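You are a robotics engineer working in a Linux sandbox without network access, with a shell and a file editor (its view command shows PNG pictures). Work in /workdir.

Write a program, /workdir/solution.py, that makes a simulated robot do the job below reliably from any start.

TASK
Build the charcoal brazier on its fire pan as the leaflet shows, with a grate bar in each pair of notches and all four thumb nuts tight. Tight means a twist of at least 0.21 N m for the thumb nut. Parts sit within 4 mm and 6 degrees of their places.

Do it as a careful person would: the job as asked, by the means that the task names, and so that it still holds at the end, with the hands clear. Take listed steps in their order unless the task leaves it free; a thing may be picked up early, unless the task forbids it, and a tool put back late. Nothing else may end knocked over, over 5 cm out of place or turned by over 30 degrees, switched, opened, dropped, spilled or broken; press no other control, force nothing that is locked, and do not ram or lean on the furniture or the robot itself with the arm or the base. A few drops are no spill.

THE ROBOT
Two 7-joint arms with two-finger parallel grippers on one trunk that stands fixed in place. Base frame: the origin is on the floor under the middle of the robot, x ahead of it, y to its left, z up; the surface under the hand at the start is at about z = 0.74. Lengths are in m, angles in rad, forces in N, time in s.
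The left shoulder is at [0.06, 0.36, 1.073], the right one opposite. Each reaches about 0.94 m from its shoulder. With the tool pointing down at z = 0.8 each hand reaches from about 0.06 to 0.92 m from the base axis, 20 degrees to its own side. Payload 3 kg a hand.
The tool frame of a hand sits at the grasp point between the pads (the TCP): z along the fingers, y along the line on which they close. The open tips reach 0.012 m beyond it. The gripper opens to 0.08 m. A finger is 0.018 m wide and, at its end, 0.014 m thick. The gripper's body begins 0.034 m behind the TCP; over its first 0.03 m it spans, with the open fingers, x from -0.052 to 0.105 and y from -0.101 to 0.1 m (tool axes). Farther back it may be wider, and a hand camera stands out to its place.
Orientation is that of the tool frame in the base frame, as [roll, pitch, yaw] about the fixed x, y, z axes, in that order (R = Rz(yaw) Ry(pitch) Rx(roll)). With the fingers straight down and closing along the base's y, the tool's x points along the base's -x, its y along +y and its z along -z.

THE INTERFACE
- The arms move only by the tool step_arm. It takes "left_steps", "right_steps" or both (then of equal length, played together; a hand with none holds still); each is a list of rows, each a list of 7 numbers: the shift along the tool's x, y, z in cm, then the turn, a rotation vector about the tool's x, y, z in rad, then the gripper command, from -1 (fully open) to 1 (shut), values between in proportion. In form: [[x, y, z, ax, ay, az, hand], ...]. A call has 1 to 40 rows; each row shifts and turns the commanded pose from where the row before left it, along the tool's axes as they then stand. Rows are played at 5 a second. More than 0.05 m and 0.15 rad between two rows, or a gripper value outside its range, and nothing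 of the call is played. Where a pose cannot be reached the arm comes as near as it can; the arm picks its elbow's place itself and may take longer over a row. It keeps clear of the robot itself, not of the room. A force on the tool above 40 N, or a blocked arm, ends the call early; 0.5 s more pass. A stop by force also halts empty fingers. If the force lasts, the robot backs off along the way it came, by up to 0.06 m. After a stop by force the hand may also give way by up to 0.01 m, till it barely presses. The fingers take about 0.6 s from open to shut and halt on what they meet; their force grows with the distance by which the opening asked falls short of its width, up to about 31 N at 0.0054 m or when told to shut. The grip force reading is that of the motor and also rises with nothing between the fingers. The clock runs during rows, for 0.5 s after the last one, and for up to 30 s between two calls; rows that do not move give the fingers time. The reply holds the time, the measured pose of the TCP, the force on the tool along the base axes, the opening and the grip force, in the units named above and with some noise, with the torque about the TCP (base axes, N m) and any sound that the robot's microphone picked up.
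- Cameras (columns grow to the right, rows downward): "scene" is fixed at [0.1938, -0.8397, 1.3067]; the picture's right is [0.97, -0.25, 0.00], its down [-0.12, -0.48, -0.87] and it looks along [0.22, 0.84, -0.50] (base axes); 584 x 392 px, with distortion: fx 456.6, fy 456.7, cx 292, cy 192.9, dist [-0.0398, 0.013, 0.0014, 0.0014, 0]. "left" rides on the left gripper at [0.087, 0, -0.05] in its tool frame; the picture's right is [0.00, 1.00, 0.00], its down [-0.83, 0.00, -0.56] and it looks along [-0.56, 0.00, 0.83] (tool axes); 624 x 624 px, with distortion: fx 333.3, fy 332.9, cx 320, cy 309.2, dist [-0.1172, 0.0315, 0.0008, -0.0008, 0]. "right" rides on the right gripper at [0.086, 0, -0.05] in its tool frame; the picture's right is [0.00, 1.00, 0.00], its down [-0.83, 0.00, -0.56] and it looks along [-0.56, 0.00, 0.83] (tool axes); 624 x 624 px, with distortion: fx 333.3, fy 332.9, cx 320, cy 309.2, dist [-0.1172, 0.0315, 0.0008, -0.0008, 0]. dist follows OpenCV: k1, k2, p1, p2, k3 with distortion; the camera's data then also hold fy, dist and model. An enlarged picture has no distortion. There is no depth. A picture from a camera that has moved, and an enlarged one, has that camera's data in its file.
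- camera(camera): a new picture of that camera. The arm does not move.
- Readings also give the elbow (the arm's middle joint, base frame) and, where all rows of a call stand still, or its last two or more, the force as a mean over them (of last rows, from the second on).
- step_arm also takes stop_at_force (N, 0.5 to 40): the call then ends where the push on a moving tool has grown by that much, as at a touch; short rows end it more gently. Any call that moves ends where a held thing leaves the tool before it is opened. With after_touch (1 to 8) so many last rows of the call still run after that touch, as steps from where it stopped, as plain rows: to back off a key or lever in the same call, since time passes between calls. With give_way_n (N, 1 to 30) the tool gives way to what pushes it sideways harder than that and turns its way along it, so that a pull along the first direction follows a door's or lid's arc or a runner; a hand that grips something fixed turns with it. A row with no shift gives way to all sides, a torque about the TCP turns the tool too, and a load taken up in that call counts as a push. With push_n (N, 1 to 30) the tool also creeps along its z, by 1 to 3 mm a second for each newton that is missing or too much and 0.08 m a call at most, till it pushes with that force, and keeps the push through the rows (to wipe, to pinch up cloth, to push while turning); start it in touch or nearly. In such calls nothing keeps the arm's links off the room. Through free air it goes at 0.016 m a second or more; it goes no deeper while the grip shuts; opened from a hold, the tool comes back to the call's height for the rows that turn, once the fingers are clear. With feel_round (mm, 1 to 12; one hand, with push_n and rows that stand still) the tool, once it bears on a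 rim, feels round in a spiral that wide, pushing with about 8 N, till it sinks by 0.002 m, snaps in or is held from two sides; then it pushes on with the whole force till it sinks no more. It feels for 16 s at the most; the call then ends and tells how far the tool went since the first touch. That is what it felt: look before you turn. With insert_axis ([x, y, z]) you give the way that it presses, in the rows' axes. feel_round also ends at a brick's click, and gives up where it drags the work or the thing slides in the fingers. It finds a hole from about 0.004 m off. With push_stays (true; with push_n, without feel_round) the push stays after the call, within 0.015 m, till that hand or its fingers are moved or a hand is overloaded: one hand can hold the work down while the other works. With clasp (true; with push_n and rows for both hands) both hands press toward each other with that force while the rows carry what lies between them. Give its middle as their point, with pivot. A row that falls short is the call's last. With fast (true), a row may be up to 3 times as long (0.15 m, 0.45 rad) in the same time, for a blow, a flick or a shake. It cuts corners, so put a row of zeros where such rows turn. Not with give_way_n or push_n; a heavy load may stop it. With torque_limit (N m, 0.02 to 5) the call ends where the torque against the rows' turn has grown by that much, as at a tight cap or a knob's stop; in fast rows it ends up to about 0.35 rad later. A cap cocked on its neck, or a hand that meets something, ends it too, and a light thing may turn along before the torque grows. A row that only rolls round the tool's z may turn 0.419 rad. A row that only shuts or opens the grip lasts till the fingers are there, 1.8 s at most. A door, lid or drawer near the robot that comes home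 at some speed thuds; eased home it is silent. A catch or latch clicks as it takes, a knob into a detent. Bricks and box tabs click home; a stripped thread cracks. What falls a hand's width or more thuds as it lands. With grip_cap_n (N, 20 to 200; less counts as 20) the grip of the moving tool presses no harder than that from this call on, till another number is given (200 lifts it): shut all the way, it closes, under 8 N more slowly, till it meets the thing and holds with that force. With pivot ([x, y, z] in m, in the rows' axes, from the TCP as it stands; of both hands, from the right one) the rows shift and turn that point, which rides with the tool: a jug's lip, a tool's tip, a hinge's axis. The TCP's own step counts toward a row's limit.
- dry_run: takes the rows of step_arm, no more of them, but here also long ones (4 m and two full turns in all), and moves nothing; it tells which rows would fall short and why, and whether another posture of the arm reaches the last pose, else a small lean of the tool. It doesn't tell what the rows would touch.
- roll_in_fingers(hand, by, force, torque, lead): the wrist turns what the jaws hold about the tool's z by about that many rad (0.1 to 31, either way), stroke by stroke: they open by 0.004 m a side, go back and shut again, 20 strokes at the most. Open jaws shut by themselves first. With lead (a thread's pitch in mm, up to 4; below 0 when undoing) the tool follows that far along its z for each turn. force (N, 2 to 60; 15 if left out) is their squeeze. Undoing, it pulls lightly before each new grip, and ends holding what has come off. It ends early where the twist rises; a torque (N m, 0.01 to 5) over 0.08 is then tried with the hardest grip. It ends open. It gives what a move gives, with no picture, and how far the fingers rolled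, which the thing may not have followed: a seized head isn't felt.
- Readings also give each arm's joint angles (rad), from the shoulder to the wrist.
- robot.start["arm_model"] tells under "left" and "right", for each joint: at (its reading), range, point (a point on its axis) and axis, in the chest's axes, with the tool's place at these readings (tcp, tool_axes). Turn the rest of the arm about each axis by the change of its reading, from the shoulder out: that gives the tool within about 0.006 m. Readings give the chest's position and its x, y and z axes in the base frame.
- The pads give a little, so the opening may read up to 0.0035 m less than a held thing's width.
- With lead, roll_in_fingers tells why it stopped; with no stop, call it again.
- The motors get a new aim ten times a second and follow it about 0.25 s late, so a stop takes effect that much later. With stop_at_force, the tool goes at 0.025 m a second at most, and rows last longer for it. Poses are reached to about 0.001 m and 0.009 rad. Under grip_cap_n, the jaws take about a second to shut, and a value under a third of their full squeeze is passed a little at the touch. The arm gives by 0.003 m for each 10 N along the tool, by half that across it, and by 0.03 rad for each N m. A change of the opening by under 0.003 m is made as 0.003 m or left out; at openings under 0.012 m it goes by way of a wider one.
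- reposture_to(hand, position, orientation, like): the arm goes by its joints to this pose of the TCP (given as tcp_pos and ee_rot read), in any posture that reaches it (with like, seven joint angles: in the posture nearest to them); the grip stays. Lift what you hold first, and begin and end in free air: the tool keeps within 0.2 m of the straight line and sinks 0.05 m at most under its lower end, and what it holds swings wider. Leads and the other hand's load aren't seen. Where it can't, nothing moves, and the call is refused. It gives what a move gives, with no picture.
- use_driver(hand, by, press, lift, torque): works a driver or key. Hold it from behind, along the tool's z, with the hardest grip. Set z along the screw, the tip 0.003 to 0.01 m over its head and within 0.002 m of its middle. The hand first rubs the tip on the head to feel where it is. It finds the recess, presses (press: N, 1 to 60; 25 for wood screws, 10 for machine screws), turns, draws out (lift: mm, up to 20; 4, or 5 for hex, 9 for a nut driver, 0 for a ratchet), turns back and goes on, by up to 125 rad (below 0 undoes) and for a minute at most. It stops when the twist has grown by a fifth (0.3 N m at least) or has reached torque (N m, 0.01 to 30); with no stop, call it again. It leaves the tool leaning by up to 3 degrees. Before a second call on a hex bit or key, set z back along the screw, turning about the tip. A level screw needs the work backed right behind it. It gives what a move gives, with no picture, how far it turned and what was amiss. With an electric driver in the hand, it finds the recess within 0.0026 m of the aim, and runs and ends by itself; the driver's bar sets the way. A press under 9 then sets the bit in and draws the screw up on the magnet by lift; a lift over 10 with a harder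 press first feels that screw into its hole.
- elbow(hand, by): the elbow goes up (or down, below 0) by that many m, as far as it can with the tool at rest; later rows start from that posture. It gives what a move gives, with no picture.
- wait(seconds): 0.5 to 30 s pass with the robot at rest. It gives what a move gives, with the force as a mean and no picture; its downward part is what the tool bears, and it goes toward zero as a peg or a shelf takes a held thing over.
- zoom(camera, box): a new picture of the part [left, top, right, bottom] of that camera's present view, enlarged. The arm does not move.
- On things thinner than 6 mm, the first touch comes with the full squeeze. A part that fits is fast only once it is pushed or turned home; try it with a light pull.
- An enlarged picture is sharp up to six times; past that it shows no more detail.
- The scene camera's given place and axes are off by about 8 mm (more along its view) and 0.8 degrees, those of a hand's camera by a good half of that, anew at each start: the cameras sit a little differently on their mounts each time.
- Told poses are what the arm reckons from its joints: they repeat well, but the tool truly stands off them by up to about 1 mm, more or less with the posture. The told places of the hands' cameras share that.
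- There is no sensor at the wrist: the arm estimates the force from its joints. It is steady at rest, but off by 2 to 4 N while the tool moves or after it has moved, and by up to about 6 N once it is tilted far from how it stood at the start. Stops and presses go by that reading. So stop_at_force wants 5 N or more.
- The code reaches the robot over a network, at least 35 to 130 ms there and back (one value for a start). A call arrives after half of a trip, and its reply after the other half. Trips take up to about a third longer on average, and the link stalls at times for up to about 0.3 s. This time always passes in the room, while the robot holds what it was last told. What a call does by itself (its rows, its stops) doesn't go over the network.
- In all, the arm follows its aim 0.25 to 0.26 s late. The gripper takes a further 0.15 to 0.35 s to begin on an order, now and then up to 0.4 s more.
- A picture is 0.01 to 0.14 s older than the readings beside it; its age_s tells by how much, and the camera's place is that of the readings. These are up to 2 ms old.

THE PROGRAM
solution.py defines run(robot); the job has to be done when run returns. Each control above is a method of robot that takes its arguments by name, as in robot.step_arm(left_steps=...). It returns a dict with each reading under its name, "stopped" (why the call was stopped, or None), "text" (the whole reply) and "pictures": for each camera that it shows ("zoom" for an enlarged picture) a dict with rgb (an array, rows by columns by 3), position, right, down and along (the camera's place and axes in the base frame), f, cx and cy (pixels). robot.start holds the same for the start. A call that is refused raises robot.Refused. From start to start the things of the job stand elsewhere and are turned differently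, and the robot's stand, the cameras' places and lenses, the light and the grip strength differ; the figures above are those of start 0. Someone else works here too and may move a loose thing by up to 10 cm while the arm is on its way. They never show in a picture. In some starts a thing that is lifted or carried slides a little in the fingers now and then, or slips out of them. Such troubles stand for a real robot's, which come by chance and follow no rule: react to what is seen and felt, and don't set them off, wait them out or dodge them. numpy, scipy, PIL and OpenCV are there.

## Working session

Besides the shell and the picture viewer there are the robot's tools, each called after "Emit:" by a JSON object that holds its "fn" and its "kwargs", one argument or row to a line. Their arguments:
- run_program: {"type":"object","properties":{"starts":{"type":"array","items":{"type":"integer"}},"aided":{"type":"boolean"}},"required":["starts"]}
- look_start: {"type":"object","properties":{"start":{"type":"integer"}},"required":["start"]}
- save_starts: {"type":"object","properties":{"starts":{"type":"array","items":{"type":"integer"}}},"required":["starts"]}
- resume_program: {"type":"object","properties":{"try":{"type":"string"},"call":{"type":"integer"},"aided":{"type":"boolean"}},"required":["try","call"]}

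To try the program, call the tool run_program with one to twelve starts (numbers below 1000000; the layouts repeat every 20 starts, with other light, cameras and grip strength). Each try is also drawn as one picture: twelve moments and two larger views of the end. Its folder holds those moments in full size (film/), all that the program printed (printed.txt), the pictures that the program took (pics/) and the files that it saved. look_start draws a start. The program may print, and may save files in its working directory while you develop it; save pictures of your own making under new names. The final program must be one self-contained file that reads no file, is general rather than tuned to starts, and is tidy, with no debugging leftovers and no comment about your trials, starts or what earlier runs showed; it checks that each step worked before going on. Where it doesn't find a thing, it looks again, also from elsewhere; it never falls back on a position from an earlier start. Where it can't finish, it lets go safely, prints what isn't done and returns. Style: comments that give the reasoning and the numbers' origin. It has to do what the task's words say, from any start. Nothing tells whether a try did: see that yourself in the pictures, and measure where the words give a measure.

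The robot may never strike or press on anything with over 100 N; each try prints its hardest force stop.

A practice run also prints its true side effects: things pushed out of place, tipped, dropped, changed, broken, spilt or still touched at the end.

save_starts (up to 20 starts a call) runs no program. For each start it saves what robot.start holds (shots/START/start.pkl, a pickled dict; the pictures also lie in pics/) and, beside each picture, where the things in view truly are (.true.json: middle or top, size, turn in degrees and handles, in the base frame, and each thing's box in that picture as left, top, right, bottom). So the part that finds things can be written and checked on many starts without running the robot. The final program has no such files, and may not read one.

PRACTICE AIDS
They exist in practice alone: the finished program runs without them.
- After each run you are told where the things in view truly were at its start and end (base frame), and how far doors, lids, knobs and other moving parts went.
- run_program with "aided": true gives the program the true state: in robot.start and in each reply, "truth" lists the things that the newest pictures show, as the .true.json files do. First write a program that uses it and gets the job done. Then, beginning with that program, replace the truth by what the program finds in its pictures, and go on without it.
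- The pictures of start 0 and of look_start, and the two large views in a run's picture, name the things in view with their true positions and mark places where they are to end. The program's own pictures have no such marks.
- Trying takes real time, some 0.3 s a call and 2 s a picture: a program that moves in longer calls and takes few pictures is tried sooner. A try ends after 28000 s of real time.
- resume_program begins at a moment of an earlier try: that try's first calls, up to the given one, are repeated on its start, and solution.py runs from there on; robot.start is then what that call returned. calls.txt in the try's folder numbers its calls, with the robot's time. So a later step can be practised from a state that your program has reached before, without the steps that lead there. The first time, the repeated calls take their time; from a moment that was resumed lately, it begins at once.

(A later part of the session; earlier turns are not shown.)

```bash
cd /workdir && sed -n 1,420p src/f_build.py
```

```text
# ---------------------------------------------------------------- building

class Handling:
    """How a kind of part is taken and set, in mm: its width between the fingers, the grasp point's
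    place along and above its middle, and how far above its seat it first meets the brazier."""

    def __init__(self, width, along, above, entry):
        self.width, self.entry, self.opening = width * MM, entry * MM, (width + 12) * MM
        self.grasp = pose(along * MM, 0, above * MM)

    def holds(self, opening):
        """The pads give, so on the part the opening reads up to 3.5 mm less than its width."""
        return max(self.width - 4 * MM, MM / 2) < opening < self.width + 2 * MM


# Posts and plates are taken 5 mm under their tops, so that the hand stays above the stud tips;
# flat parts with the fingertips some 3 mm above the table, where they would jam. Long parts are taken
# so far off their middle that one end lies under the camera, which can then tell where they sit in the fingers.
HANDLING = {POST: Handling(26, 0, 40, 114), WIND: Handling(2.5, -18, 38, 90), SIDE: Handling(2.5, 2, 38, 90),
            BAR: Handling(10, -35, 7, 14), RAIL: Handling(26, -14, 10.5, 24), NUT: Handling(27.5, 0, 8, 16),
            FALLEN: Handling(26, 0, 3, 0), UPTURNED: Handling(27.5, 0, 8, 16)}
PLATES = WIND, SIDE
# Leaning 42 degrees toward one end of a fallen post, the hand clears the table both now and when the post stands.
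LEANING = pose(30 * MM, 0, 5.5 * MM, 0, 0.74)
BESIDE = 1.7 * STUD_XY[3]  # this far from the pan's middle a part hangs some 50 mm outside its rim
THREAD = 9 * MM  # a nut drops onto its stud till it stands this high above the rail
PITCH = 1.25 * MM  # of an M8 thread
TWIST = 0.3  # N m; the task's 0.21 and the 0.09 by which the wrist's reading scatters
TRIES = 8  # for each step


def dip(tilt):
    """How much lower the corner of a fingertip comes when the hand is tilted."""
    return (12 * (np.cos(tilt) - 1) + 9 * abs(np.sin(tilt))) * MM


def rough_grasps(shape):
    """Grasps that will do to move a part about, the surest first. Tilted further, the hand would
    meet the part or the table."""
    spots = (0, 0.28, -0.28, 0.57, -0.57, 0.8, -0.8) if shape in (BAR, RAIL, FALLEN) else (0,)
    return [turn @ pose(along * shape.half[0], 0, HANDLING[shape].grasp[2, 3] + dip(tilt), 0, tilt)
            for along in spots for tilt in (0, 0.3, -0.2, 0.55) for turn in turns(shape)]


def presses(shape):
    """The ways to set the fingertips on a lying part so as to drag it, the surest first: (opening, the hand's pose on
    the part, the steps that the part can make). Pressed in its middle it slides any way; pressed near one end it
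    trails, or swings about the other. Fingertips that stand apart keep it from turning; tilted, they bear on their edges."""
    length, top, step = shape.half[0], shape.boxes[0][1, 2], 15 * MM
    moves = {0: [pose(x, y) for x, y in itertools.product((0, step, -step), repeat=2)]}
    for end in (length, -length) if shape.period else ():
        moves[0.8 * end] = [pose(np.copysign(step, end))] + [pose(-end) @ pose(yaw=side * step / end / 2) @ pose(end)
                                                             for side in (1, -1)]
    slants = ((0, 0), (0.3, 0), (-0.3, 0), (0.55, 0), (-0.45, 0), (0, 0.25), (0, -0.25), (0, 0.45), (0, -0.45))
    for (tilt, lean), spot, quarters in itertools.product(slants, moves, (1, 3, 0, 2)):
        opening = max((length - abs(spot)) / 3 if quarters % 2 and not lean else 0, 4 * MM)
        edge = pose(9 * MM * np.sign(tilt), -16 * MM * np.sign(lean), -12 * MM)
        yield opening, pose(spot, 0, top, quarters * np.pi / 2, tilt, lean) @ inv(edge), moves[spot]


def cell(T):
    """A pose on the table, rounded to 8 mm and 0.05 rad."""
    return tuple(np.round([T[0, 3] / 0.008, T[1, 3] / 0.008, yaw_of(T) / 0.05]))


def spread(start, steps, free):
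    """The paths from a pose by such steps over free poses, the shortest first; up to some 0.3 m of them."""
    paths, seen = [[start]], {cell(start)}
    for path in itertools.islice(paths, 400):
        yield path
        for T in [path[-1] @ step for step in steps]:
            if cell(T) not in seen and free(T):
                paths.append(path + [T])
            seen.add(cell(T))


def misplacement(part, place):
    """Distance and angle of a part from its place."""
    turn = yaw_of(inv(place.T) @ part.T)
    spare = turn - wrap(turn, part.shape.period) if part.shape.period else turn
    return apart(place.T @ pose(yaw=spare), part.T)


def sits_well(part, place):
    """The task allows 4 mm and 6 degrees; the rest is left for the measurement's error."""
    if part is None:
        return False
    distance, angle = misplacement(part, place)
    return distance < 3 * MM and angle < np.radians(4)


class Builder:
    def __init__(self, robot):
        self.robot = robot
        self.arms = [Arm(robot, "left"), Arm(robot, "right")]
        self.arm = self.arms[1]  # the one at work
        self.bench = Bench()
        self.pan_for = {}  # each arm has its own idea of the pan's place, up to 2 mm from the other's
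        self.origin = None  # where the part in hand was taken from
        self.misses = []  # the poses of parts that were reached for in vain
        self.glances = itertools.cycle((0, 0.5, -0.5))  # the hand's yaw, another for each survey

    # ------------------------------------------------------------ getting about

    def use(self, arm):
        """Put an arm to work; the other waits at its side. A working arm's elbow drifts round to
        where it costs reach, so it is set right once the upper arm has rolled by 1 rad."""
        if arm is not self.arm:
            self.arm.park()
        if arm is not self.arm or abs(arm.joints[2]) > 1:
            self.arm = arm
            arm.unwind()
        if arm in self.pan_for:
            self.bench.pan.T = self.pan_for[arm]

    def route(self, *stops):
        """Up, across and down: above all parts, wherever they may stand, and 20 mm clear of the leaflet."""
        arm, obstacles = self.arm, cloud(self.bench.things())
        boxes = hand_boxes(arm.opening)
        if arm.held:
            skin = cloud([arm.held])
            boxes.append(np.array([skin.min(axis=0), skin.max(axis=0)]))
        corners = np.vstack([list(itertools.product(*bounds.T)) for bounds in boxes])
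        depth = -min((corners @ T[2, :3]).min() for T in stops)
        for height in np.r_[np.arange(LOW + depth, CRUISE, 0.02), CRUISE]:
            level = [shift(T, [0, 0, max(0, height - T[2, 3])]) for T in stops]
            if all(room(boxes, T, obstacles) > 0.02 for A, B in zip(level, level[1:]) for T in arm.between(A, B, 0.03)):
                break
        return level + [stops[-1]]

    def detours(self, target):
        """Ways that take the held part round the brazier rather than over it, as poses to go by; the best first."""
        arm, pan = self.arm, self.bench.pan
        start, end = (np.r_[apply(T, arm.held.at)[:2], TABLE_Z] for T in (arm.T, target))

        def cost(way):
            # A stretch over the pan counts tenfold; one in front of it, along the table's edge, fourfold.
            legs = [np.linspace(a, b, 40) for a, b in zip((start, *way), (*way, end))]
            weights = [np.select([pan.distance(leg) < 0.01, leg[:, 0] < pan.at[0] - 0.12], [10, 4], 1).mean() for leg in legs]
            return sum(0.02 + np.linalg.norm(leg[-1] - leg[0]) * weight for leg, weight in zip(legs, weights))

        corners = apply(pan.T, np.c_[np.sign(STUD_XY) * BESIDE, np.zeros(4)])
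        ways = sorted((way for count in range(3) for way in itertools.permutations(corners, count)), key=cost)
        return [[shift(target, corner - end) for corner in way] for way in itertools.takewhile(len, ways[:6])]

    def plan(self, *targets):
        """A way that the arm can go through these poses, if need be by the middle of its reach; None if there is none."""
        arm, stops = self.arm, (self.arm.T, *targets)
        # Bars and nuts are what could fall in between the walls, out of the hand's reach.
        detours = self.detours(targets[0]) if arm.held and arm.held.shape.kind in (BAR, NUT) else []
        for via in detours + [[], [pose(0.5, arm.sign * 0.2, 1.0, -arm.sign * 0.8)]]:
            path = [T for start, target in zip(stops, targets) for T in self.route(start, *via, target)]
            if arm.reaches(*path):
                return path
        return None

    def visit(self, target):
        """Go there if the arm can; returns whether it did."""
        path = self.plan(target)
        if path:
            self.arm.move(*path)
        return bool(path)

    def travel(self, target):
        """Go there; if there is no way from this posture, by way of the home posture."""
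        if not self.visit(target):
            self.arm.unwind()
            if not self.visit(target):
                raise Trouble(f"the {self.arm.side} arm finds no way to where it is needed")

    def can_visit(self, arm, *spots):
        obstacles = cloud(self.bench.things())
        if any(arm.wrist_room(T, obstacles) < 5 * MM for T in spots):
            return False
        self.use(arm)
        return bool(self.plan(*spots))

    # ------------------------------------------------------------ looking round

    def find_pan(self):
        """The pan's place to within some 5 mm, from its rim."""
        for x, y in ((0.45, 0.08), (0.5, -0.05), (0.5, 0.2)):
            if not self.visit(viewpoint((x, y, TABLE_Z), 0.48, tilt=0.2)):
                continue
            views = [self.arm.look()]
            plan = Plan(views, TABLE_Z + 31 * MM, (0.15, -0.3), (0.8, 0.5), 3 * MM)
            x, y, yaw = plan.matches(PAN.edges, np.radians(np.arange(-90, 90, 2)), 1, (0.05, 0.05))[0]
            T, mark = fit(views, PAN, pose(x, y, TABLE_Z, yaw), [6 * MM, 6 * MM, 15 * MM, 0, 0, 0.03], step=2 * MM)
            if mark > FAINT:
                self.bench.pan = Thing(PAN, pose(T[0, 3], T[1, 3], TABLE_Z, yaw_of(T)))
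                self.pan_for = {}
                return
        raise Trouble("the fire pan was not found")

    def sight_stud(self, view, index, reach):
        """An enlarged picture of a stud's tip and the tip's pixel in it, or None."""
        stud = studs_of(self.bench.pan)[index]
        if not view.shows(stud.at):
            return None
        close = self.arm.zoom(view, stud.at, 0.02)
        T, mark = fit([close], STUD, stud.T, [reach, reach, 0, 0, 0, 0], self.bench.brazier()[5:], step=0.4 * MM)
        return (close, index, close.project(T[:3, 3])) if mark > 0.4 else None

    def calibrate(self):
        """Look at the stud tips from far and near and with the hand turned all ways."""
        arm, pan, sightings = self.arm, self.bench.pan, []
        arm.errors = np.zeros(14)
        quarter = -arm.sign * np.pi / 2
        stations = [(None, yaw * quarter, tilt) for yaw, tilt in ((0, 0.35), (1, 0.35), (2, 0.35), (1, -0.1), (0, -0.1))]
        stations += [(index, yaw * quarter, 0) for index, yaw in ((0, 0), (1, 1), (3, 2), (2, 1))]
        for index, yaw, tilt in stations:
            if index is None:
                station = viewpoint(pan.at + [0, 0, STUD_TOP], 0.27, yaw, tilt)
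            else:
                station = viewpoint(studs_of(pan)[index].at, 0.14, yaw, tilt, up=0.05)
            if arm.radius(station) < 0.32 or not arm.reaches(station):
                continue
            arm.move(station)
            view = arm.look()
            # The camera's given place may be 16 mm off at this range until two stations have corrected it.
            seen = [self.sight_stud(view, i, 16 * MM if len(sightings) < 8 else 8 * MM)
                    for i in (range(4) if index is None else [index])]
            sightings += filter(None, seen)
            if sightings:
                misfit = calibrate(arm, pan, sightings)
        if len(sightings) < 12 or np.median(misfit) > 0.6 * MM:
            raise Trouble(f"the {arm.side} camera could not be calibrated")
        self.pan_for[arm] = pan.T

    def overview(self, yaw):
        """Four steep pictures that cover the arm's half of the table."""
        arm = self.arm
        arm.asked = OPEN
        return [arm.look() for x, y in ((0.66, 0.15), (0.43, 0.15), (0.43, 0.45), (0.66, 0.45))
                if self.visit(pose(x, 0.06 + arm.sign * y, CRUISE, yaw, 0.33))]

    def prepare(self, again):
        """Find the pan, calibrate both cameras on it and find the parts."""
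        if again:
            self.free_hand()
        self.use(self.arms[0])
        self.find_pan()
        views, yaw = [], next(self.glances)
        for arm in self.arms:
            self.use(arm)
            self.calibrate()
            views += self.overview(yaw)
        self.bench.update(views)

    def survey(self):
        views, yaw = [], next(self.glances)
        for arm in sorted(self.arms, key=lambda arm: arm is not self.arm):
            self.use(arm)
            views += self.overview(yaw)
        self.bench.update(views)

    def measure_pan(self, yaw=0.0):
        """The pan is loose, so its studs are sighted anew before each part goes in."""
        arm, pan = self.arm, self.bench.pan
        self.travel(viewpoint(pan.at + [0, 0, STUD_TOP], 0.27, yaw, up=0.28))
        view = arm.look()
        for reach in (4 * MM, 14 * MM):
            sightings = list(filter(None, (self.sight_stud(view, index, reach) for index in range(4))))
            T, agreeing = place_pan(pan, sightings) if sightings else (pan.T, 0)
            if agreeing >= 3:
                pan.T = self.pan_for[arm] = T
                return
        raise Trouble("the fire pan is no longer where it was")

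    def close_views(self, part):
        """Enlarged pictures of a part from two of its corners, since a plate seen along its length
        tells little of its ends and its height."""
        arm, shape, views, sides = self.arm, part.shape, [], []
        stations = [(viewpoint(part.at + [0, 0, shape.half[2]], 0.15 + 0.6 * shape.half[0],
                               yaw_of(part.T) + (side + 0.5) * np.pi / 2, tilt), side, tilt)
                    for side in range(4) for tilt in (0, 0.3)]
        arm.asked = OPEN
        for station, side, _ in sorted(stations, key=lambda entry: arm.strain(entry[0]) + entry[2]):
            if len(views) < 2 and side not in sides and room(hand_boxes(OPEN), station, cloud(self.bench.things())) > 0.02:
                if self.visit(station):
                    views.append(arm.zoom(arm.look(), apply(part.T, shape.edges[:, :3]), 0.015))
                    sides.append(side)
        return views

    def relocate(self, part, reach, views=None):
        """Measure a resting part again, and see which way up a nut lies; without views, from where the hand stands."""
        shape = part.shape
        freedom = [reach, reach, 0, 0, 0, min(0.15, reach / shape.half[0]) if shape.period else 0]
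        if not views:
            views = [self.arm.look()]
            if shape.half[0] < 0.05:
                views = [self.arm.zoom(views[0], apply(part.T, shape.edges[:, :3]), reach)]
            if shape in PLATES:
                freedom[0] = 0
        screens, about = self.bench.things(but=part), pose(*part.at, yaw_of(part.T))
        T, mark, shape = max(((*fit(views, option, part.T, freedom, screens, about), option)
                              for option in ((NUT, UPTURNED) if shape.kind is NUT else (shape,))), key=lambda match: match[1])
        if mark < shape.seen:
            raise Trouble(f"the {part.shape.name} is no longer where it was")
        part.shape, part.T = shape, T

    def measure_held(self):
        """Find out where the part sits in the fingers; returns whether a long one seems to have slid."""
        arm, held, shape = self.arm, self.arm.held, self.arm.held.shape
        view = arm.look()
        expected = pose(held.at[0], 0, held.at[2])
        if shape.end is None:
            spots = [apply(expected, shape.edges[:, :3])]
        else:
            top = held.at[2] + shape.half[2]
            spots = [apply(expected, shape.end[:, :3]), [[-0.03, 0, top], [0.06, 0, top]]]
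        views = [arm.zoom(view, apply(view.hand, points), 8 * MM) for points in spots]
        # A wide search meets more chance matches, so it has to be clearly the better one.
        narrow, wide = (fit_held(views, shape, expected, slide) for slide in (2 * MM, 8 * MM))
        T, mark = wide if wide[1] > narrow[1] + 0.12 else narrow
        if mark < 0.3:
            raise Trouble(f"the {shape.name} sits askew in the fingers")
        slid = False
        if shape.end is not None:
            # The camera judges the near end's height to about 1.2 mm, and a plate's far worse. So a part counts
            # as level, as it was taken, unless it is flat and that end has clearly moved. Lengthwise the
            # camera is about as sure as the place where the part was taken, so a small difference is split.
            along, _, up = (apply(T, shape.end[:, :3]) - apply(expected, shape.end[:, :3])).mean(axis=0)
            slid = abs(up) > 4 * MM
            if shape in PLATES or not slid:
                along -= np.clip(along / 2, -1.5 * MM, 1.5 * MM)
                T = pose(expected[0, 3] + along, T[1, 3], expected[2, 3], yaw_of(T))
        held.T = T
        return slid

    def inspect(self, place):
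        """The part that lies at or near a place, in the pan's frame, or None."""
        shape, goal = place.shape, self.bench.pan.T @ place.T
        views = self.close_views(Thing(shape, goal))
        screens = [thing for thing in self.bench.brazier() if apart(thing.T, goal)[0] > 5 * MM]
        if not views:
            raise Trouble(f"the {shape.name}'s place cannot be looked at")
        turn = min(0.8, 4 * MM / shape.half[0] + (shape is POST)) if shape.period else 0
        fits = [fit(views, shape, goal, [2 * MM, 2 * MM, 2 * MM, 0, 0, turn], screens, step=0.7 * MM)]
        # A part that did not go home stands higher, a long one with one end or with both.
        slope = 12 * MM / shape.half[0] if shape.end is not None else 0
        fits.append(fit(views, shape, shift(goal, [0, 0, 8 * MM]), [4 * MM, 3 * MM, 8 * MM, 0, slope, turn / 2],
                        screens, step=0.7 * MM))
        T, mark = max(fits, key=lambda pair: pair[1])
        T[2, 3] = max(T[2, 3], goal[2, 3])  # nothing can lie lower than its place
        return Thing(shape, inv(self.bench.pan.T) @ T) if mark > 0.4 else None

    # ------------------------------------------------------------ taking and setting

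    def take(self, part, grasp):
        arm, how = self.arm, HANDLING[part.shape]
        self.misses.append(part.T)
        if part.shape in PLATES:
            self.relocate(part, 8 * MM, self.close_views(part))
        arm.asked = how.opening
        self.travel(shift(part.T @ grasp, [0, 0, 0.13]))
        self.relocate(part, 8 * MM)
        arm.move(shift(part.T @ grasp, [0, 0, 0.035]), stride=5 * MM, stop_at_force=10)
        self.relocate(part, 3 * MM)
        arm.approach(arm.levelled(part.T @ grasp), [0.025, 0])
        arm.grip(0)
        if not how.holds(arm.opening):
            arm.grip(how.opening)
            raise Trouble(f"the {part.shape.name} did not come between the fingers")
        arm.held, arm.gripped = Thing(part.shape, inv(arm.T) @ part.T), arm.opening
        self.misses.pop()
        if part in self.bench.loose:
            self.bench.loose.remove(part)
            self.origin = part.T
            arm.rise(0.025, stride=0.01)
        else:
            arm.rise(how.entry + 0.01, stride=5 * MM)

    def lower(self, seat, entry, start=None):
        """Lower the hand to a seat, slowly where the part enters and where it lands; without a start
        from approach, straight down. Returns how far above the seat it came to rest."""
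        arm, rows, last = self.arm, [], start
        if start is None:
            last, seat = arm.T, shift(arm.T, [0, 0, seat[2, 3] - arm.T[2, 3]])
        for height, stride in ((entry - 20 * MM, 1.5 * MM), (5 * MM, 4 * MM), (-3 * MM, 1.5 * MM)):
            target = shift(seat, [0, 0, max(height, -3 * MM)])
            if target[2, 3] < last[2, 3]:
                rows += arm.rows([target], stride, start=last)
                last = target
        arm.play(rows, stop_at_force=7)
        return arm.T[2, 3] - seat[2, 3]

    def feel_home(self, seat, short, near):
        """A bore leaves 0.5 mm of play, so where it has caught on its stud, short of its seat, the hand feels
        round; not near the seat, though, where that would only drag the pan. Returns whether it got there."""
        for _ in range(3):
            if short > near:
                self.arm.play(self.arm.still(5), push_n=8, feel_round=2)
                short = self.lower(seat, 0)
        return short <= near

    def thread_on(self, seat, entry):
        """Bring a post or a nut down over its stud."""
        start = self.arm.approach(seat, entry + np.array([28, 19, 11, 4]) * MM)
        return self.feel_home(seat, self.lower(seat, entry, start), min(6 * MM, entry / 2))

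    def probe(self, seat, entry, sag):
        """Lead a long part in by small steps, since 5 N under one end would pivot it in the fingers
        and only readings at rest are that fine. Returns 0 if it went in, else the way along the hand
        (1 or -1) that leads off the end where it landed."""
        arm = self.arm
        last = arm.approach(seat, entry + sag + np.array([20, 13, 6]) * MM)
        force, torque = arm.force, arm.torque
        for height in np.arange(entry + sag + 4.5 * MM, max(entry - 15 * MM, 4 * MM), -1.5 * MM):
            target = shift(seat, [0, 0, height])
            arm.play(arm.rows([target], 0.01, start=last) + arm.still(2))
            last = target
            # The ends are some 0.11 m from the fingers. In free air the sum below scatters by up to 4 N.
            push, tipping = (arm.force - force) @ seat[:3, :3], (arm.torque - torque) @ seat[:3, 1] / 0.11
            if push[2] + abs(tipping) > 5.5:
                return 1 if push[0] + tipping > 0 else -1
        return 0
```

```bash
cd /workdir && sed -n 421,830p src/f_build.py; cat src/y_run.py
```

```text
    def slot_in(self, seat, entry):
        """Bring a plate, bar or rail down into its seat. Their lead-ins catch an error of about 2 mm,
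        so after a landing the next try lies that far to a side."""
        arm, way = self.arm, 0
        sag = 12 * MM if arm.held.shape in PLATES else 0  # of the 17 mm by which the fingers hold it, unseen
        for along, across in ((0, 0), (1, 0), (-1, 0), (0, 1), (0, -1), (2, 0)):
            aim = seat @ pose(way * along * 1.7 * MM, across * 1.3 * MM)
            landed = self.probe(aim, entry, sag)
            if not landed and arm.held.shape is RAIL:
                # The studs thicken below their threads, 8 mm above the rail's seat.
                return self.feel_home(aim, self.lower(aim, 0), 3 * MM)
            if not landed:
                # The force estimate of a moving arm may stop it for nothing, so it is given a second go.
                return any(self.lower(aim, 0) < sag + 5 * MM for _ in range(2))
            way = way or landed
            arm.rise(seat[2, 3] + entry + sag + 20 * MM - arm.T[2, 3], stride=5 * MM)
        return False

    def release(self):
        arm = self.arm
        arm.held = None
        arm.grip(arm.opening + 10 * MM)
        arm.rise(0.06, stride=0.02)

    def set_down(self, T):
        """Set the held part on the table, or a plate back in the rack, by touch."""
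        arm, shape = self.arm, self.arm.held.shape
        seat = T @ inv(arm.held.T)
        self.travel(shift(seat, [0, 0, 0.06]))
        # The rack's slots are 14 mm deep; a plate that lands beside its slot is tried a little to each side.
        for across in (0, 1.5, -1.5, 0) if shape in PLATES else (0,):
            aim = seat @ pose(0, across * MM)
            if self.lower(aim, 0.04, arm.approach(aim, [0.04])) < 8 * MM:
                break
        self.release()
        self.bench.loose.append(Thing(shape, T))

    def grip_anew(self):
        """Stand a plate that has slid or pivoted in the middle of the pan, which levels it, and grip it again as before."""
        arm, shape = self.arm, self.arm.held.shape
        spot = self.bench.pan.T @ pose(z=PAN_FLOOR + shape.half[2], yaw=np.pi / 2)
        seat = min((spot @ turn @ inv(arm.held.T) for turn in turns(shape)), key=arm.strain)
        self.travel(shift(seat, [0, 0, 0.04]))
        self.lower(seat, 0.04)
        arm.play(arm.still(8), push_n=8)
        arm.grip(HANDLING[shape].opening)
        arm.approach(seat, [2 * MM, 0])
        arm.grip(0)
        arm.rise(0.025, stride=0.01)

    def set_in(self, goal):
        """Bring the held part to a pose in the pan's frame; it is still held afterwards."""
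        arm, shape = self.arm, self.arm.held.shape
        rest = THREAD if shape is NUT else 0
        entry = HANDLING[shape].entry - rest
        insert = self.thread_on if shape in (POST, NUT) else self.slot_in
        for again in (False, True):
            if again:
                self.measure_pan(yaw_of(self.bench.pan.T @ goal))
            pan = self.bench.pan.T
            target = pan @ shift(goal, [0, 0, rest])
            hover = shift(target @ inv(arm.held.T), [0, 0, entry + 0.04])
            # A flat part is measured beside or behind the pan, since it stands out best against the table.
            x, y = goal[:2, 3]
            aside = pan[:3, :2] @ ((0, np.sign(y) * BESIDE[1] - y) if y else (BESIDE[0] - x, 0))
            if shape in (POST, *PLATES) or not self.visit(shift(hover, aside)):
                self.travel(hover)
            if (self.measure_held() or again) and shape in PLATES:
                self.grip_anew()
                self.travel(hover)
                self.measure_held()
            seat = target @ inv(arm.held.T)
            if room(hand_boxes(arm.opening)[6:], seat, cloud(self.bench.brazier())) < MM:
                raise Trouble(f"the {shape.name} has slid too far in the fingers")
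            self.travel(shift(seat, [0, 0, entry + 0.036]))
            if insert(seat, entry):
                return
            arm.rise(seat[2, 3] + entry + 0.01 - arm.T[2, 3], stride=5 * MM)
        raise Trouble(f"the {shape.name} does not go into its place")

    def reach_round(self, place, height):
        """Put the open fingers round a post or a nut that is on its stud, that far above its place.
        Returns whether there is room for that."""
        how = HANDLING[place.shape]
        # A nut is judged as if it stood on its thread, where the fingertips are clear of the rail.
        raised = Thing(place.shape, shift(place.T, [0, 0, THREAD * (place.shape is NUT)]))
        pan = self.bench.pan.T
        choice = self.choose([Thing(place.shape, pan @ raised.T)], raised)
        if not choice:
            return False
        turn = pose(yaw=yaw_of(inv(pan @ place.T) @ choice[0].T))
        self.measure_pan()
        pick = self.bench.pan.T @ shift(place.T, [0, 0, height]) @ turn @ how.grasp
        self.arm.asked = how.opening + 4 * MM  # so that a twisted post fits in as well
        self.travel(shift(pick, [0, 0, 0.05]))
        self.arm.approach(self.arm.levelled(pick), [0.04, 0.03, 0])
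        return True

    # ------------------------------------------------------------ the nuts

    def holds_fast(self):
        """Turn the nut between the fingers with the hardest grip. While it follows, the opening
        stays that of its flats. Once it takes some 0.4 N m, the fingers ride over its corners,
        which lie every 30 degrees and widen the opening by 0.7 mm."""
        arm, openings = self.arm, []
        arm.move(arm.T @ pose(yaw=0.5))
        arm.grip(0)
        for _ in range(12):
            openings.append(arm.opening)
            if openings[-1] - min(openings) > 0.45 * MM:
                break
            arm.play([[0, 0, 0, 0, 0, 0.09, 1]])
        arm.grip(HANDLING[NUT].opening)
        return openings[-1] - min(openings) > 0.45 * MM

    def screw_down(self, height):
        """Run down the nut that is between the fingers, that high above the rail, and tighten it."""
        arm, arm.held = self.arm, None
        to_go = 2 * np.pi * (height + MM) / PITCH
        for _ in range(16):
            reply = arm.roll(np.clip(to_go, 4, 31), TWIST)
            to_go -= reply["fingers rolled"]
            if arm.opening < HANDLING[NUT].width or to_go < -20:
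                break
            if (reply["stopped"] or to_go < 4) and self.holds_fast():
                return arm.rise(0.04, stride=0.02)
        raise Trouble("the thumb nut does not come tight")

    def turn_over(self):
        """Pass the held nut to the other hand, which takes it from the far side and so has it the other way up.
        The hands meet level and face to face, to one side of the brazier, with their fingers crossed."""
        how, giver = HANDLING[NUT], self.arm
        taker = next(arm for arm in self.arms if arm is not giver)
        y = self.bench.pan.at[1] - np.copysign(0.25, self.bench.pan.at[1])
        for arm, back in ((giver, 0), (taker, 0.1)):
            grasp = pose(0.5, y, CRUISE, 0, arm.sign * np.pi / 4, -arm.sign * np.pi / 2) @ how.grasp
            arm.swing(grasp @ pose(z=back), [0.3, 0, 0.1, 2.4, 1.85, 1.3, (arm.sign - 1) * np.pi / 4])
        taker.grip(how.opening)
        # Far from the pan the calibration is no better than the told poses.
        taker.move(taker.T @ inv(taker.told) @ grasp, stride=0.01)
        taker.grip(0)
        if how.holds(taker.opening):
            taker.held, taker.gripped = Thing(NUT, inv(how.grasp)), taker.opening
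            self.arm, giver.held = taker, None
        idle = taker if self.arm is giver else giver
        idle.grip(how.opening)
        idle.move(idle.T @ pose(z=0.1), stride=0.02)
        idle.park()
        self.arm.unwind()

    # ------------------------------------------------------------ choosing, and making room

    def doubt(self, T):
        """How often a part there was reached for in vain; twice as much counts if it was the same way round."""
        return sum(1 + (angle < 0.2) for distance, angle in (apart(T, miss) for miss in self.misses) if distance < 0.015)

    def ways(self, part, place, obstacles):
        """The ways to take a part with room for the hand and to set it in its place: (cost, arm, part,
        its pose, the place in the pan's frame), the last two turned as suits the wrist."""
        how, pan, found = HANDLING[part.shape], self.bench.pan.T, []
        # Folded up close to its foot, an arm has no room to swing the hand round a nut.
        swing = 1.3 if place.shape is NUT else 1
        for arm in self.arms:
            goal = min((place.T @ turn for turn in turns(part.shape)), key=lambda T: arm.strain(pan @ T @ how.grasp))
            for turn in turns(part.shape):
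                pick = part.T @ turn @ how.grasp
                strain = max(arm.strain(pick), swing * arm.strain(pan @ goal @ how.grasp))
                gap = room(hand_boxes(how.opening), pick, obstacles) if strain < 1 else 0
                if gap > 2.5 * MM:
                    cost = strain + 3 * MM / gap + 0.15 * (arm is not self.arm) + 0.15 * self.doubt(part.T @ turn)
                    found.append((cost, arm, part, part.T @ turn, goal))
        return found

    def choose(self, parts, place):
        """The easiest of these parts and its goal, with the arm for it at work; or None."""
        grasp = HANDLING[place.shape].grasp
        ways = [way for part in parts for way in self.ways(part, place, self.bench.obstacles(part))]
        # A part that was dropped onto the brazier is in the way of the others, so it goes first.
        for _, arm, part, T, goal in sorted(ways, key=lambda way: way[0] - (way[2].at[2] > TABLE_Z + 0.1))[:12]:
            if self.can_visit(arm, T @ grasp, self.bench.pan.T @ goal @ grasp):
                part.T = T
                return part, goal
        return None

    def free_spots(self, part, grasp, stance, suits):
        """Poses on the table, the nearest and easiest first, where the arm can put a part and that suit."""
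        arm, half = self.arm, part.shape.half
        # All but a post will still lie there when the walls are up.
        obstacles = cloud(self.bench.things(but=part, finished=part.shape.kind is not POST))
        spots = [pose(x, y, TABLE_Z, yaw) @ stance for x in np.arange(0.31, 0.72, 0.03)
                 for y in np.arange(*self.bench.ground[:, 1], 0.03) for yaw in np.arange(8) * np.pi / 4]
        for T in sorted(spots, key=lambda T: arm.strain(T @ grasp) + apart(T, part.T)[0]):
            if (arm.strain(T @ grasp) < 0.9 and self.bench.bears(Thing(part.shape, T))
                    and room([np.array([-half, half])], T, obstacles) > 25 * MM
                    and room(hand_boxes(HANDLING[part.shape].opening), T @ grasp, obstacles) > 8 * MM
                    and arm.wrist_room(T @ grasp, obstacles) > 8 * MM and suits(T, obstacles)):
                yield T

    def shunt(self, part, grasps, stance, suits):
        """Move a part by one of the grasps to a spot that suits, where it is to rest as stance says
        (its pose at the origin). Returns whether there was a way."""
        obstacles, boxes = self.bench.obstacles(part), hand_boxes(HANDLING[part.shape].opening)
        grasps = [grasp for grasp in grasps if room(boxes, part.T @ grasp, obstacles) > 4 * MM]
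        for arm in sorted(self.arms, key=lambda arm: arm.strain(part.T)):
            for grasp in [grasp for grasp in grasps if arm.strain(part.T @ grasp) < 1.15][:16]:
                if self.can_visit(arm, part.T @ grasp):
                    for spot in itertools.islice(self.free_spots(part, grasp, stance, suits), 8):
                        if self.can_visit(arm, part.T @ grasp, spot @ grasp):
                            self.take(part, grasp)
                            self.set_down(spot)
                            return True
        return False

    def handy(self, part, place, obstacles):
        return any(way[0] < 1.2 for way in self.ways(part, place, obstacles))

    def bring_out(self, part, place):
        """Move a part that is cramped, or out of the fitting arm's reach, to a better spot."""
        return self.shunt(part, rough_grasps(part.shape), pose(z=part.shape.half[2]),
                          lambda T, obstacles: self.handy(Thing(part.shape, T), place, obstacles))

    def stand_up(self, fallen, place):
        """Stand a fallen post on either end; where the leaning hand has no room, lay it down elsewhere first."""
        for turn in turns(FALLEN):
            fallen.T = fallen.T @ turn
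            if self.shunt(fallen, [LEANING], pose(z=POST.half[2]) @ inv(TOPPLED),
                          lambda T, obstacles: self.handy(Thing(POST, T @ TOPPLED), place, obstacles)):
                self.bench.loose[-1] = Thing(POST, self.bench.loose[-1].T @ TOPPLED)
                return True
        leanings = [turn @ LEANING for turn in turns(FALLEN)]
        return self.shunt(fallen, rough_grasps(FALLEN), pose(z=FALLEN.half[2]),
                          lambda T, obstacles: self.has_room(Thing(FALLEN, T), leanings, obstacles, 8 * MM, 0.7))

    def has_room(self, part, grasps, obstacles, gap, strain=1):
        """Whether one of these grasps leaves the hand that gap, and an arm reaches it with that strain."""
        boxes = hand_boxes(HANDLING[part.shape].opening)
        return any(room(boxes, T, obstacles) > gap and any(arm.strain(T) < strain and arm.wrist_room(T, obstacles) > gap
                                                           for arm in self.arms) for T in part.T @ np.array(grasps))

    def drag(self, part):
        """Where a part lies hard by another or right at an arm's foot, the hand cannot get across it.
        Drag it to where it can; returns whether there was a way."""
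        shape, obstacles, judged = part.shape, self.bench.obstacles(part), {}
        gap = min(4 * MM, room(shape.boxes, part.T, obstacles) - MM)

        def graspable(T):
            if cell(T) not in judged:
                judged[cell(T)] = self.has_room(Thing(shape, T), rough_grasps(shape), obstacles, 8 * MM, 0.85)
            return judged[cell(T)]

        for opening, press, steps in presses(shape):
            for arm in sorted(self.arms, key=lambda arm: arm.strain(part.T @ press)):
                def free(T, arm=arm, opening=opening, press=press):
                    return (arm.strain(T @ press) < 1.3 and arm.wrist_room(T @ press, obstacles) > 5 * MM
                            and room(hand_boxes(opening), T @ press, obstacles) > 3 * MM
                            and room(shape.boxes, T, obstacles) > gap and self.bench.bears(Thing(shape, T)))

                paths = spread(part.T, steps, free) if free(part.T) else []
                path = next((path for path in paths if len(path) > 2 and graspable(path[-1])), None)
                if path and self.can_visit(arm, path[0] @ press, path[-1] @ press):
                    self.stroke(part, opening, [T @ press for T in path])
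                    return True
        return False

    def stroke(self, part, opening, path):
        arm, before = self.arm, part.T
        arm.asked = max(opening, 30 * MM)
        self.travel(shift(path[0], [0, 0, 0.1]))
        self.relocate(part, 8 * MM)
        # The arm gives by 3 mm for each 10 N, and under 15 N the pads take a part along.
        path = [arm.levelled(shift(part.T @ inv(before) @ T, [0, 0, -4.5 * MM])) for T in path]
        arm.asked = opening
        # A stroke that is cut short still helps; the survey tells how much.
        arm.play(arm.rows(path, 4 * MM, start=arm.approach(path[0], [0.03, 8 * MM])), stop_at_force=32)
        arm.rise(0.05, stride=0.02)
        self.survey()

    def make_room(self, again):
        """Move away what the finished walls would keep the hand from."""
        if again:
            self.recover()
        now, then = cloud(self.bench.fixtures()), cloud(self.bench.fixtures(finished=True))
        for part in [part for part in self.bench.loose if part.shape.kind in (BAR, RAIL, NUT) and self.doubt(part.T) < 3]:
            plain = [turn @ HANDLING[part.shape].grasp for turn in turns(part.shape)]
            if any(self.has_room(part, grasps, now, gap) and not self.has_room(part, grasps, then, gap)
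                   for grasps in (plain, rough_grasps(part.shape)) for gap in (3 * MM, 6 * MM)):
                self.bring_out(part, next(place for place in PLACES if place.shape is part.shape.kind))

    def pick_for(self, place):
        """Choose a loose part for a place, after moving one to where it can be taken if need be."""
        for _ in range(5):
            parts = [part for part in self.bench.loose if part.shape.kind is place.shape and part.shape is not FALLEN]
            choice = self.choose(parts, place)
            if choice:
                return choice
            fallen = [part for part in self.bench.loose if part.shape is FALLEN]
            if place.shape in PLATES or not (
                    any(self.bring_out(part, place) for part in parts)
                    or any(self.stand_up(part, place) for part in fallen)
                    or any(self.drag(part) for part in parts + fallen)):
                break
        raise Trouble(f"no {place.shape.name} was found that can be taken")

    # ------------------------------------------------------------ the job

    def put_back(self):
        """Return the held part to where it came from or, if this arm cannot, to a free spot."""
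        shape, grasp = self.arm.held.shape, inv(self.arm.held.T)
        spots = [self.origin @ turn for turn in turns(shape)]
        if shape not in PLATES:
            spots += itertools.islice(self.free_spots(Thing(shape, self.origin), grasp, pose(z=shape.half[2]),
                                                      lambda T, obstacles: True), 4)
        obstacles, boxes = cloud(self.bench.things()), hand_boxes(HANDLING[shape].opening)
        self.set_down(next((T for T in spots if room(boxes, T @ grasp, obstacles) > 2 * MM and self.plan(T @ grasp)), self.origin))

    def free_hand(self):
        """Let go, draw the hand up out of the work and go home."""
        arm = self.arm
        if arm.held:
            self.put_back()
        if arm.asked == 0:
            arm.grip(arm.opening + 10 * MM)
        arm.rise(LOW + 0.07 - arm.T[2, 3], stride=0.01)
        arm.unwind()

    def recover(self):
        """Get the hand free and find out anew where everything is."""
        arm = self.arm
        self.free_hand()
        try:
            self.measure_pan()
        except Trouble:
            self.find_pan()
            self.measure_pan()
        self.survey()
        self.use(arm)

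    def square_posts(self):
        """A plate that catches may twist the posts on their studs; the shutting fingers turn them back."""
        for place in PLACES[:4]:
            post = self.inspect(place)
            if post and misplacement(post, place)[1] > np.radians(2.5) and self.reach_round(place, 0):
                self.arm.grip(0)
                self.release()

    def fit_part(self, place, stray):
        """Set a part in its place: the stray one that lies there badly, else a loose one."""
        shape = place.shape
        if stray and shape is NUT:
            height = max(0, stray.at[2] - place.at[2])
            if not self.reach_round(place, height):
                raise Trouble("the thumb nut cannot be reached on its stud")
            return self.screw_down(height)
        choice = self.choose([Thing(shape, self.bench.pan.T @ stray.T)], place) if stray else self.pick_for(place)
        if not choice:
            raise Trouble(f"the {shape.name} lies badly and cannot be taken again")
        part, goal = choice
        # The pan is measured with the hand turned as it will be, so that most of the arm's errors cancel.
        self.measure_pan(yaw_of(self.bench.pan.T @ goal))
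        self.take(part, HANDLING[shape].grasp)
        if part.shape is UPTURNED:
            self.turn_over()
            raise Trouble("the thumb nut lay upside down")
        self.set_in(goal)
        return self.screw_down(THREAD) if shape is NUT else self.release()

    def build_in(self, place, again):
        found = None
        if again:
            self.recover()
            if place.shape in PLATES:
                self.square_posts()
            found = self.inspect(place)
        if found:
            # The survey may have taken the same part for a loose one.
            middle = apply(self.bench.pan.T, found.at)
            self.bench.loose = [part for part in self.bench.loose if np.linalg.norm(part.at - middle) > 0.02]
        # A nut may look right and yet not be tight.
        if not sits_well(found, place) or place.shape is NUT:
            self.fit_part(place, found)
            found = self.inspect(place)
        if not sits_well(found, place):
            raise Trouble(f"the {place.shape.name} does not sit in its place")
        self.bench.note_built(found, self.origin)

    def withdraw(self, again):
        """Leave the table with empty hands."""
        self.free_hand()
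        for arm in self.arms:
            arm.unwind()

    def persist(self, step, *arguments):
        """Do a step, and do it again after a mishap; returns whether it worked out."""
        for attempt in range(TRIES):
            try:
                step(*arguments, again=attempt > 0)
                return True
            except (Trouble, self.robot.Refused) as trouble:
                print(f"Setback: {trouble}.")
        return False


def run(robot):
    builder = Builder(robot)
    if builder.persist(builder.prepare) and builder.persist(builder.make_room):
        for place in PLACES:
            if not builder.persist(builder.build_in, place):
                break
    if not builder.persist(builder.withdraw):
        print("Not done: the hand could not be got clear of the table.")
    left = [place.shape.name for place in PLACES[len(builder.bench.built):]]
    if left:
        print("Not done. Still to be built in:", ", ".join(f"{left.count(name)} x {name}" for name in dict.fromkeys(left)))
    else:
        print("The brazier is built and its four nuts are tight.")
```

```bash
cd /workdir && ./lg.sh 035_start107 1180 1360 220 | tail -70; cat src/z_dev.py src/z_inj.py
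```

```text
[1181] unwind left
[1188] measure_pan [449.2 108.9 -0.1] [0.76, 0.69, 0.53, 0.61] #203
[1202] unwind right
[1216] unwind left
[1224] inspect None
[1232] measure_pan [449.1 108.6 -0. ] [0.76, 0.69, 0.55, 0.61] #209
[1241] take left top rail [501.8 133.3 -41.2] w 0.0259 g 26.3 F [1.3 1.7 -3. ]
[1243] INJECT drop top rail [-14.1 -196.6 193.2 0.1]
[1244] step_arm left p [0.4352 -0.0876 0.9329] F [0.3, 1.6, -0.2] w 0.0397 | heard: thud
[1245] set_in TROUBLE the top rail was let go
[1249] unwind left
[1256] measure_pan [449.1 108.6 -0. ] [0.8, 0.68, 0.54, 0.57] #215
[1270] unwind right
[1284] unwind left
[1292] inspect None
[1292] shunt False top rail [448.1 -89.3 744. 0.1 0. 0. ]
[1295] unwind right
[1317] unwind left
[1329] stroke 0.036 [448.1 -89.3 760. 90.1 0. 0. ] [403.1 -89.4 760. 90.1 0. 0. ]
[1329] drag True [448.4 -87.4 744. 0.1 0. 0. ]
[1331] unwind right
[1342] take right top rail [406.1 -86. 0.1] w 0.0259 g 25.9 F [-0.3 -2.1 -1.4]
[1344] step_arm right p [0.4006 -0.1576 0.9439] F [-1.1, -1.8, 1.0] w 0.0259 | stops so far: 1, the hardest at 65 N stopped in row 24 (right hand): the force on the tool passed its limit at 65 N (the readings are from af
[1344] set_down TROUBLE the right arm was stopped: stopped in row 24 (right hand): the force on the tool passed its limit at 65 N (the readings are from after the stop)
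[1344] shunt TROUBLE the right arm was stopped: stopped in row 24 (right hand): the force on the tool passed its limit at 65 N (the readings are from after the stop)
[1344] pick_for TROUBLE the right arm was stopped: stopped in row 24 (right hand): the force on the tool passed its limit at 65 N (the readings are from after the stop)
[1347] step_arm right p [0.3213 -0.082 0.9167] F [-0.9, 0.4, -1.6] w 0.0259 | stops so far: 2, the hardest at 152 N stopped in row 21 (right hand): the force on the tool passed its limit at 152 N (the readings are from a
[1347] set_down TROUBLE the right arm was stopped: stopped in row 21 (right hand): the force on the tool passed its limit at 152 N (the readings are from after the stop)
[1352] lower -0.0 [] [0.5 0.2 0.2 0. -0.4 0.2] [-0.6 -0.8 2.9]
[1354] set_down [406.1 -86. 744. 0.1 0. 0. ]
[1357] unwind right

# ---- development hooks
import re, pickle, time, os, sys, traceback
import warnings; warnings.simplefilter('ignore')
np.set_printoptions(precision=4, suppress=True, linewidth=200)
_gf=[0]; _log=open('dbg.txt','w'); _n=[0]; _B=[None]; _calls=[0]
_p0=print; _odd=set()
def dbg(*a): _p0(f'[{_calls[0]}]',*a,file=_log,flush=True)
def p6(T): return np.r_[T[:3,3]*1000,np.degrees(angles(T))].round(1)
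def dump(view): return dict(view.__dict__, arm=view.arm.side, fields={})
_fit=fit
def fit(views,shape,T,freedom,screens=(),about=None,step=MM):
    R,m=_fit(views,shape,T,freedom,screens,about,step)
    who=sys._getframe(1).f_code.co_name
    if who=='<genexpr>': who='relocate'
    quiet=who in ('sight_stud','fit_held')
    if who=='sight_stud' and sys._getframe(2).f_code.co_name!='calibrate': _marks.append(round(m,2))
    if who not in ('search','update','fit_held') and not (who=='sight_stud' and sys._getframe(2).f_code.co_name=='calibrate'):
        _n[0]+=1; A=T if about is None else about
        if not quiet: dbg(f'  fit#{_n[0]}',who,shape.name,f'{m:.2f}',p6(inv(A)@R@inv(T)@A))
        ims=[]
        for v in views[:3]:
            im=((v.rgb/255.)**0.75*255).astype(np.uint8); e=v.edges_of(shape,R,screens)
            for u,w in v.project(apply(R,e[:,:3])): cv2.circle(im,(int(u*16),int(w*16)),16,(0,255,255),-1,cv2.LINE_AA,4)
            ims.append(im)
        cv2.imwrite(f'fit{_n[0]:03d}.jpg',np.hstack(ims)[:,:,::-1])
        if m<0.6 or who=='inspect': pickle.dump(([dump(v) for v in views],shape.name,T,freedom,[(s.shape.name,s.T) for s in screens],about,step,R,m),open(f'fit{_n[0]:03d}.pkl','wb'))
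    return R,m
class Spy:
    def __init__(s,r): s.r=r; s.start=r.start; s.Refused=r.Refused
    def __getattr__(s,k):
        f=getattr(s.r,k)
        def g(**kw):
            r=f(**kw); _calls[0]+=1
            if k=='step_arm' and _B[0] and _B[0].arm: _gf[0]=r.get(_B[0].arm.side+'_grasp_force')
            if k=='dry_run':
                if 'every row' not in r['text']: dbg('  dry',sys._getframe(4).f_code.co_name,re.sub(r' hand would fall short| \(1 is at the shoulder\)','',r['text'])[:130])
            elif k not in ('camera','zoom'):
                a=_B[0].arm.side if _B[0] and _B[0].arm else 'left'
                if (r['stopped'] and 'changed by as much' not in r['stopped']) or k not in ('step_arm','wait','reposture_to') or 'push_n' in kw or 'sound' in r['text'] or 'short' in r['text'] or 'leant' in r['text'] or 'heard' in r['text']:
                    t=' '.join(l for l in r['text'].split('\n') if not l.startswith(('left_','right_','chest','time_s')))
                    t=re.sub(r'(left|right) joints allow a turn[^\]]*\]','',t).replace("the force on the tool changed by as much as was asked; the commanded pose now lies on the row's line, as far along as the tool got",'FORCE')
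                    dbg('  ',k,a,'p',np.array(r[a+'_tcp_pos']),'F',r[a+'_contact_force'],'w',r[a+'_width'],'|',t[:330])
            if r.get('truth') and k=='camera':
                _B[0].truth=r['truth']; a=_B[0].arm
                for t in r['truth']:
                    key=(t['name'],*np.round(t['centre'],2))
                    if t.get('tilt') is not None and 3<t['tilt']%90<87 and not (a and a.held) and 'leaflet' not in t['name'] and key not in _odd: _odd.add(key); dbg('  ODD',t['name'],t['centre'],t['yaw'],t['tilt'])
                if a and a.held:
                    c=[t for t in r['truth'] if t['name'].split()[-1]==a.held.shape.name.split()[-1] and np.linalg.norm(t['centre']-a.T[:3,3])<0.08]
                    if c: dbg('  true in hand',(apply(inv(a.told),c[0]['centre'])*1000).round(1),'tilt',c[0].get('tilt'))
            return r
        return g
def traced(cls,name,after=None):
    f=getattr(cls,name)
    def g(s,*a,**k):
        t0=time.process_time()
        try: r=f(s,*a,**k)
        except Trouble as e: dbg(name,'TROUBLE',e); raise
        dbg(name,*(after(s,r,*a) if after else ()),f'{time.process_time()-t0:.0f}s')
        return r
    setattr(cls,name,g)
traced(Builder,'calibrate',lambda s,r:(s.arm.side,p6(s.bench.pan.T),(s.arm.errors*1000).round(1)))
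traced(Bench,'update',lambda s,r,v:([(t.shape.name[:7],*(t.at[:2]*1000).round().astype(int).tolist()) for t in s.loose],))
traced(Builder,'take',lambda s,r,p,g:(s.arm.side,p.shape.name,p6(p.T)[[0,1,3]],'w',s.arm.opening,'g',_gf[0],'F',s.arm.force,'q',s.arm.joints.round(1)))
_off=[]
def _lo(s,r,*a):
    o=list(_off); _off.clear(); return (round(r*1000,1),o,p6(inv(a[0])@s.arm.T),s.arm.force)
traced(Builder,'lower',_lo)
traced(Builder,'inspect',lambda s,r,*a:(r and p6(inv(a[0].T)@r.T),))
traced(Builder,'holds_fast',lambda s,r,*a:(r,))
traced(Builder,'shunt',lambda s,r,*a:(r,a[0].shape.name,p6(a[0].T)))
traced(Builder,'grip_anew')
traced(Builder,'drag',lambda s,r,*a:(r,p6(a[0].T)))
traced(Builder,'stroke',lambda s,r,*a:(a[1],p6(a[2][0]),p6(a[2][-1])))
traced(Builder,'set_down',lambda s,r,*a:(p6(a[0]),))
traced(Builder,'set_in')
traced(Builder,'probe',lambda s,r,*a:(r,round((s.arm.T[2,3]-a[0][2,3])*1000,1),s.arm.force))
traced(Builder,'stand_up',lambda s,r,*a:(r,p6(a[0].T)))
traced(Builder,'reach_round',lambda s,r,*a:(r,))
traced(Arm,'unwind',lambda s,r:(s.side,))
traced(Builder,'pick_for')
traced(Builder,'turn_over',lambda s,r,*a:(s.arm.side,s.arm.opening))
traced(Builder,'detours',lambda s,r,*a:([[(T[:2,3]*1000).round().tolist() for T in w] for w in r[:1]],len(r)))
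traced(Builder,'find_pan',lambda s,r,*a:(p6(s.bench.pan.T),))

_rows=Arm.rows
def rows(s,targets,*a,**k):
    s.aim=targets[-1]; return _rows(s,targets,*a,**k)
Arm.rows=rows
_play=Arm.play
def play(s,rows,**o):
    r=_play(s,rows,**o)
    if VERBOSE and s.held and sys._getframe(2).f_code.co_name=='approach': _off.append(p6(inv(s.aim)@s.T)[:2].tolist())
    return r
Arm.play=play
VERBOSE=False
SHAPES={x.name:x for x in (POST,WIND,SIDE,BAR,RAIL,NUT,STUD,PAN,RACK,LEAFLET,FALLEN,UPTURNED)}
def _th(t): return None if t is None else (t.shape.name,t.T)
def _un(t): return None if t is None else Thing(SHAPES[t[0]],t[1])
def checkpoint(b):
    e=b.bench
    pickle.dump(dict(start={k:b.robot.start[k] for k in ('arm_model','chest position')},arms=[(a.errors,a.asked,b.pan_for.get(a)) for a in b.arms],arm=b.arms.index(b.arm),
      ground=e.ground,bench=([_th(t) for t in (e.pan,e.leaflet,e.rack)],[_th(t) for t in e.loose],[_th(t) for t in e.built],[i for i,x in enumerate(SLOTS) if any(x is y for y in e.slots)])),open(f'ck{_calls[0]}.pkl','wb'))
    dbg('checkpoint',len(e.built))
def resumed(robot):
    folder,call,*real=open('/workdir/resume.txt').read().replace('recover','').split(); _calls[0]=int((real or [call])[0])
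    d=pickle.load(open(f'/workdir/runs/{folder}/ck{call}.pkl','rb'))
    spy=Spy(robot); spy.start={**robot.start,**d['start']}
    b=Builder(spy); _B[0]=b
    for a,(er,asked,pan) in zip(b.arms,d['arms']): a.errors,a.asked,b.pan_for[a]=er,asked,pan
    b.arm=b.arms[d['arm']]; e=b.bench; x,l,bu,sl=d['bench']
    e.pan,e.leaflet,e.rack=[_un(t) for t in x]; e.loose=[_un(t) for t in l]; e.built=[_un(t) for t in bu]; e.slots=[SLOTS[i] for i in sl]
    P=np.vstack([apply(t.T,t.shape.skin)[:,:2] for t in e.loose+[e.pan]]); e.ground=d.get('ground',np.array([P.min(0),P.max(0)]))
    return b
def begin(robot):
    if robot.start['time_s']>1: return resumed(robot)
    b=Builder(Spy(robot)); _B[0]=b; b.persist(b.prepare); b.arm.read(b.robot.wait(seconds=0.5)); checkpoint(b); return b

_marks=[]
def _pm(s,r,*a):
    m=list(_marks); _marks.clear(); return (p6(s.bench.pan.T)[[0,1,3]],m,f'#{_n[0]}')
traced(Builder,'measure_pan',_pm)
_fh=fit_held
def fit_held(views,shape,T,slide):
    R,m=_fh(views,shape,T,slide); _n[0]+=1
    dbg(f'  fit#{_n[0]} held',f'{m:.2f}',p6(T)[[0,2]],'->',p6(R))
    ims=[]
    for v in views:
        im=((v.rgb/255.)**0.75*255).astype(np.uint8); e=v.edges_of(shape,v.hand@R)
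        for u,w in v.project(apply(v.hand@R,e[:,:3])): cv2.circle(im,(int(u*16),int(w*16)),16,(0,255,255),-1,cv2.LINE_AA,4)
        ims.append(im)
    cv2.imwrite(f'fit{_n[0]:03d}.jpg',np.hstack(ims)[:,:,::-1])
    pickle.dump(([dump(v) for v in views],shape.name,T,slide,[],None,None,R,m),open(f'fit{_n[0]:03d}.pkl','wb'))
    return R,m

_grip=Arm.grip
def grip(s,o):
    r=_grip(s,o); return r
_print=print
def print(*a,**k):
    if 'file' not in k: dbg('PRINT',*a)
    _print(*a,**k)

# ---- fault injection for testing the recoveries
import random
_rng=random.Random(); _due=[None]; P_DROP=0.3; P_SLIDE=0.4
_take=Builder.take
def take(s,part,grasp):
    _due[0]=None
    if part.shape in PLATES and _rng.random()<P_SLIDE:
        up,tilt=_rng.uniform(0.004,0.011),_rng.choice((0,0,0.05,-0.05)); dbg('INJECT slide',round(up*1000,1),tilt)
        _take(s,part,grasp@pose(0,0,up,0,tilt)); s.arm.held.T=pose(0,0,up,0,tilt)@s.arm.held.T; return
    _take(s,part,grasp)
    if part.shape not in PLATES and grasp is HANDLING[part.shape].grasp and part.shape is not UPTURNED and _rng.random()<P_DROP: _due[0]=_rng.uniform(0.15,1)
Builder.take=take
_play2=Arm.play
def play(s,rows,**o):
    if s.held and _due[0] and len(rows)>6:
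        k=int(_due[0]*len(rows)); _due[0]=None; name=s.held.shape.name; _play2(s,rows[:max(k,1)],exact=False); s.held=None
        dbg('INJECT drop',name,p6(inv(_B[0].bench.pan.T)@s.T)[:4]); s.grip(s.opening+0.014); s.grip(0)
        raise Trouble(f"the {name} was let go")
    return _play2(s,rows,**o)
Arm.play=play
def persist(s,step,*arguments):
    lost=0
    for attempt in range(10):
        try: step(*arguments,again=attempt>0); return True
        except (Trouble,s.robot.Refused) as trouble:
            dbg('PRINT',trouble); lost+='was found' in str(trouble)
            if lost>=2: break
    return False
Builder.persist=persist
def run(robot):
    try:
        _rng.seed(int(robot.start['pictures']['scene']['rgb'].astype(int).sum())); b=begin(robot); b.persist(b.make_room); failed=[]
        for i,place in enumerate(PLACES):
            if not b.persist(b.build_in,place):
                failed.append(i); dbg('FAILED',i)
                if place.shape not in (BAR,NUT): break
            b.arm.read(b.robot.wait(seconds=0.5)); checkpoint(b)
        b.persist(b.withdraw); print('END',len(b.bench.built),failed)
    except Exception: print(traceback.format_exc()[-900:])
```

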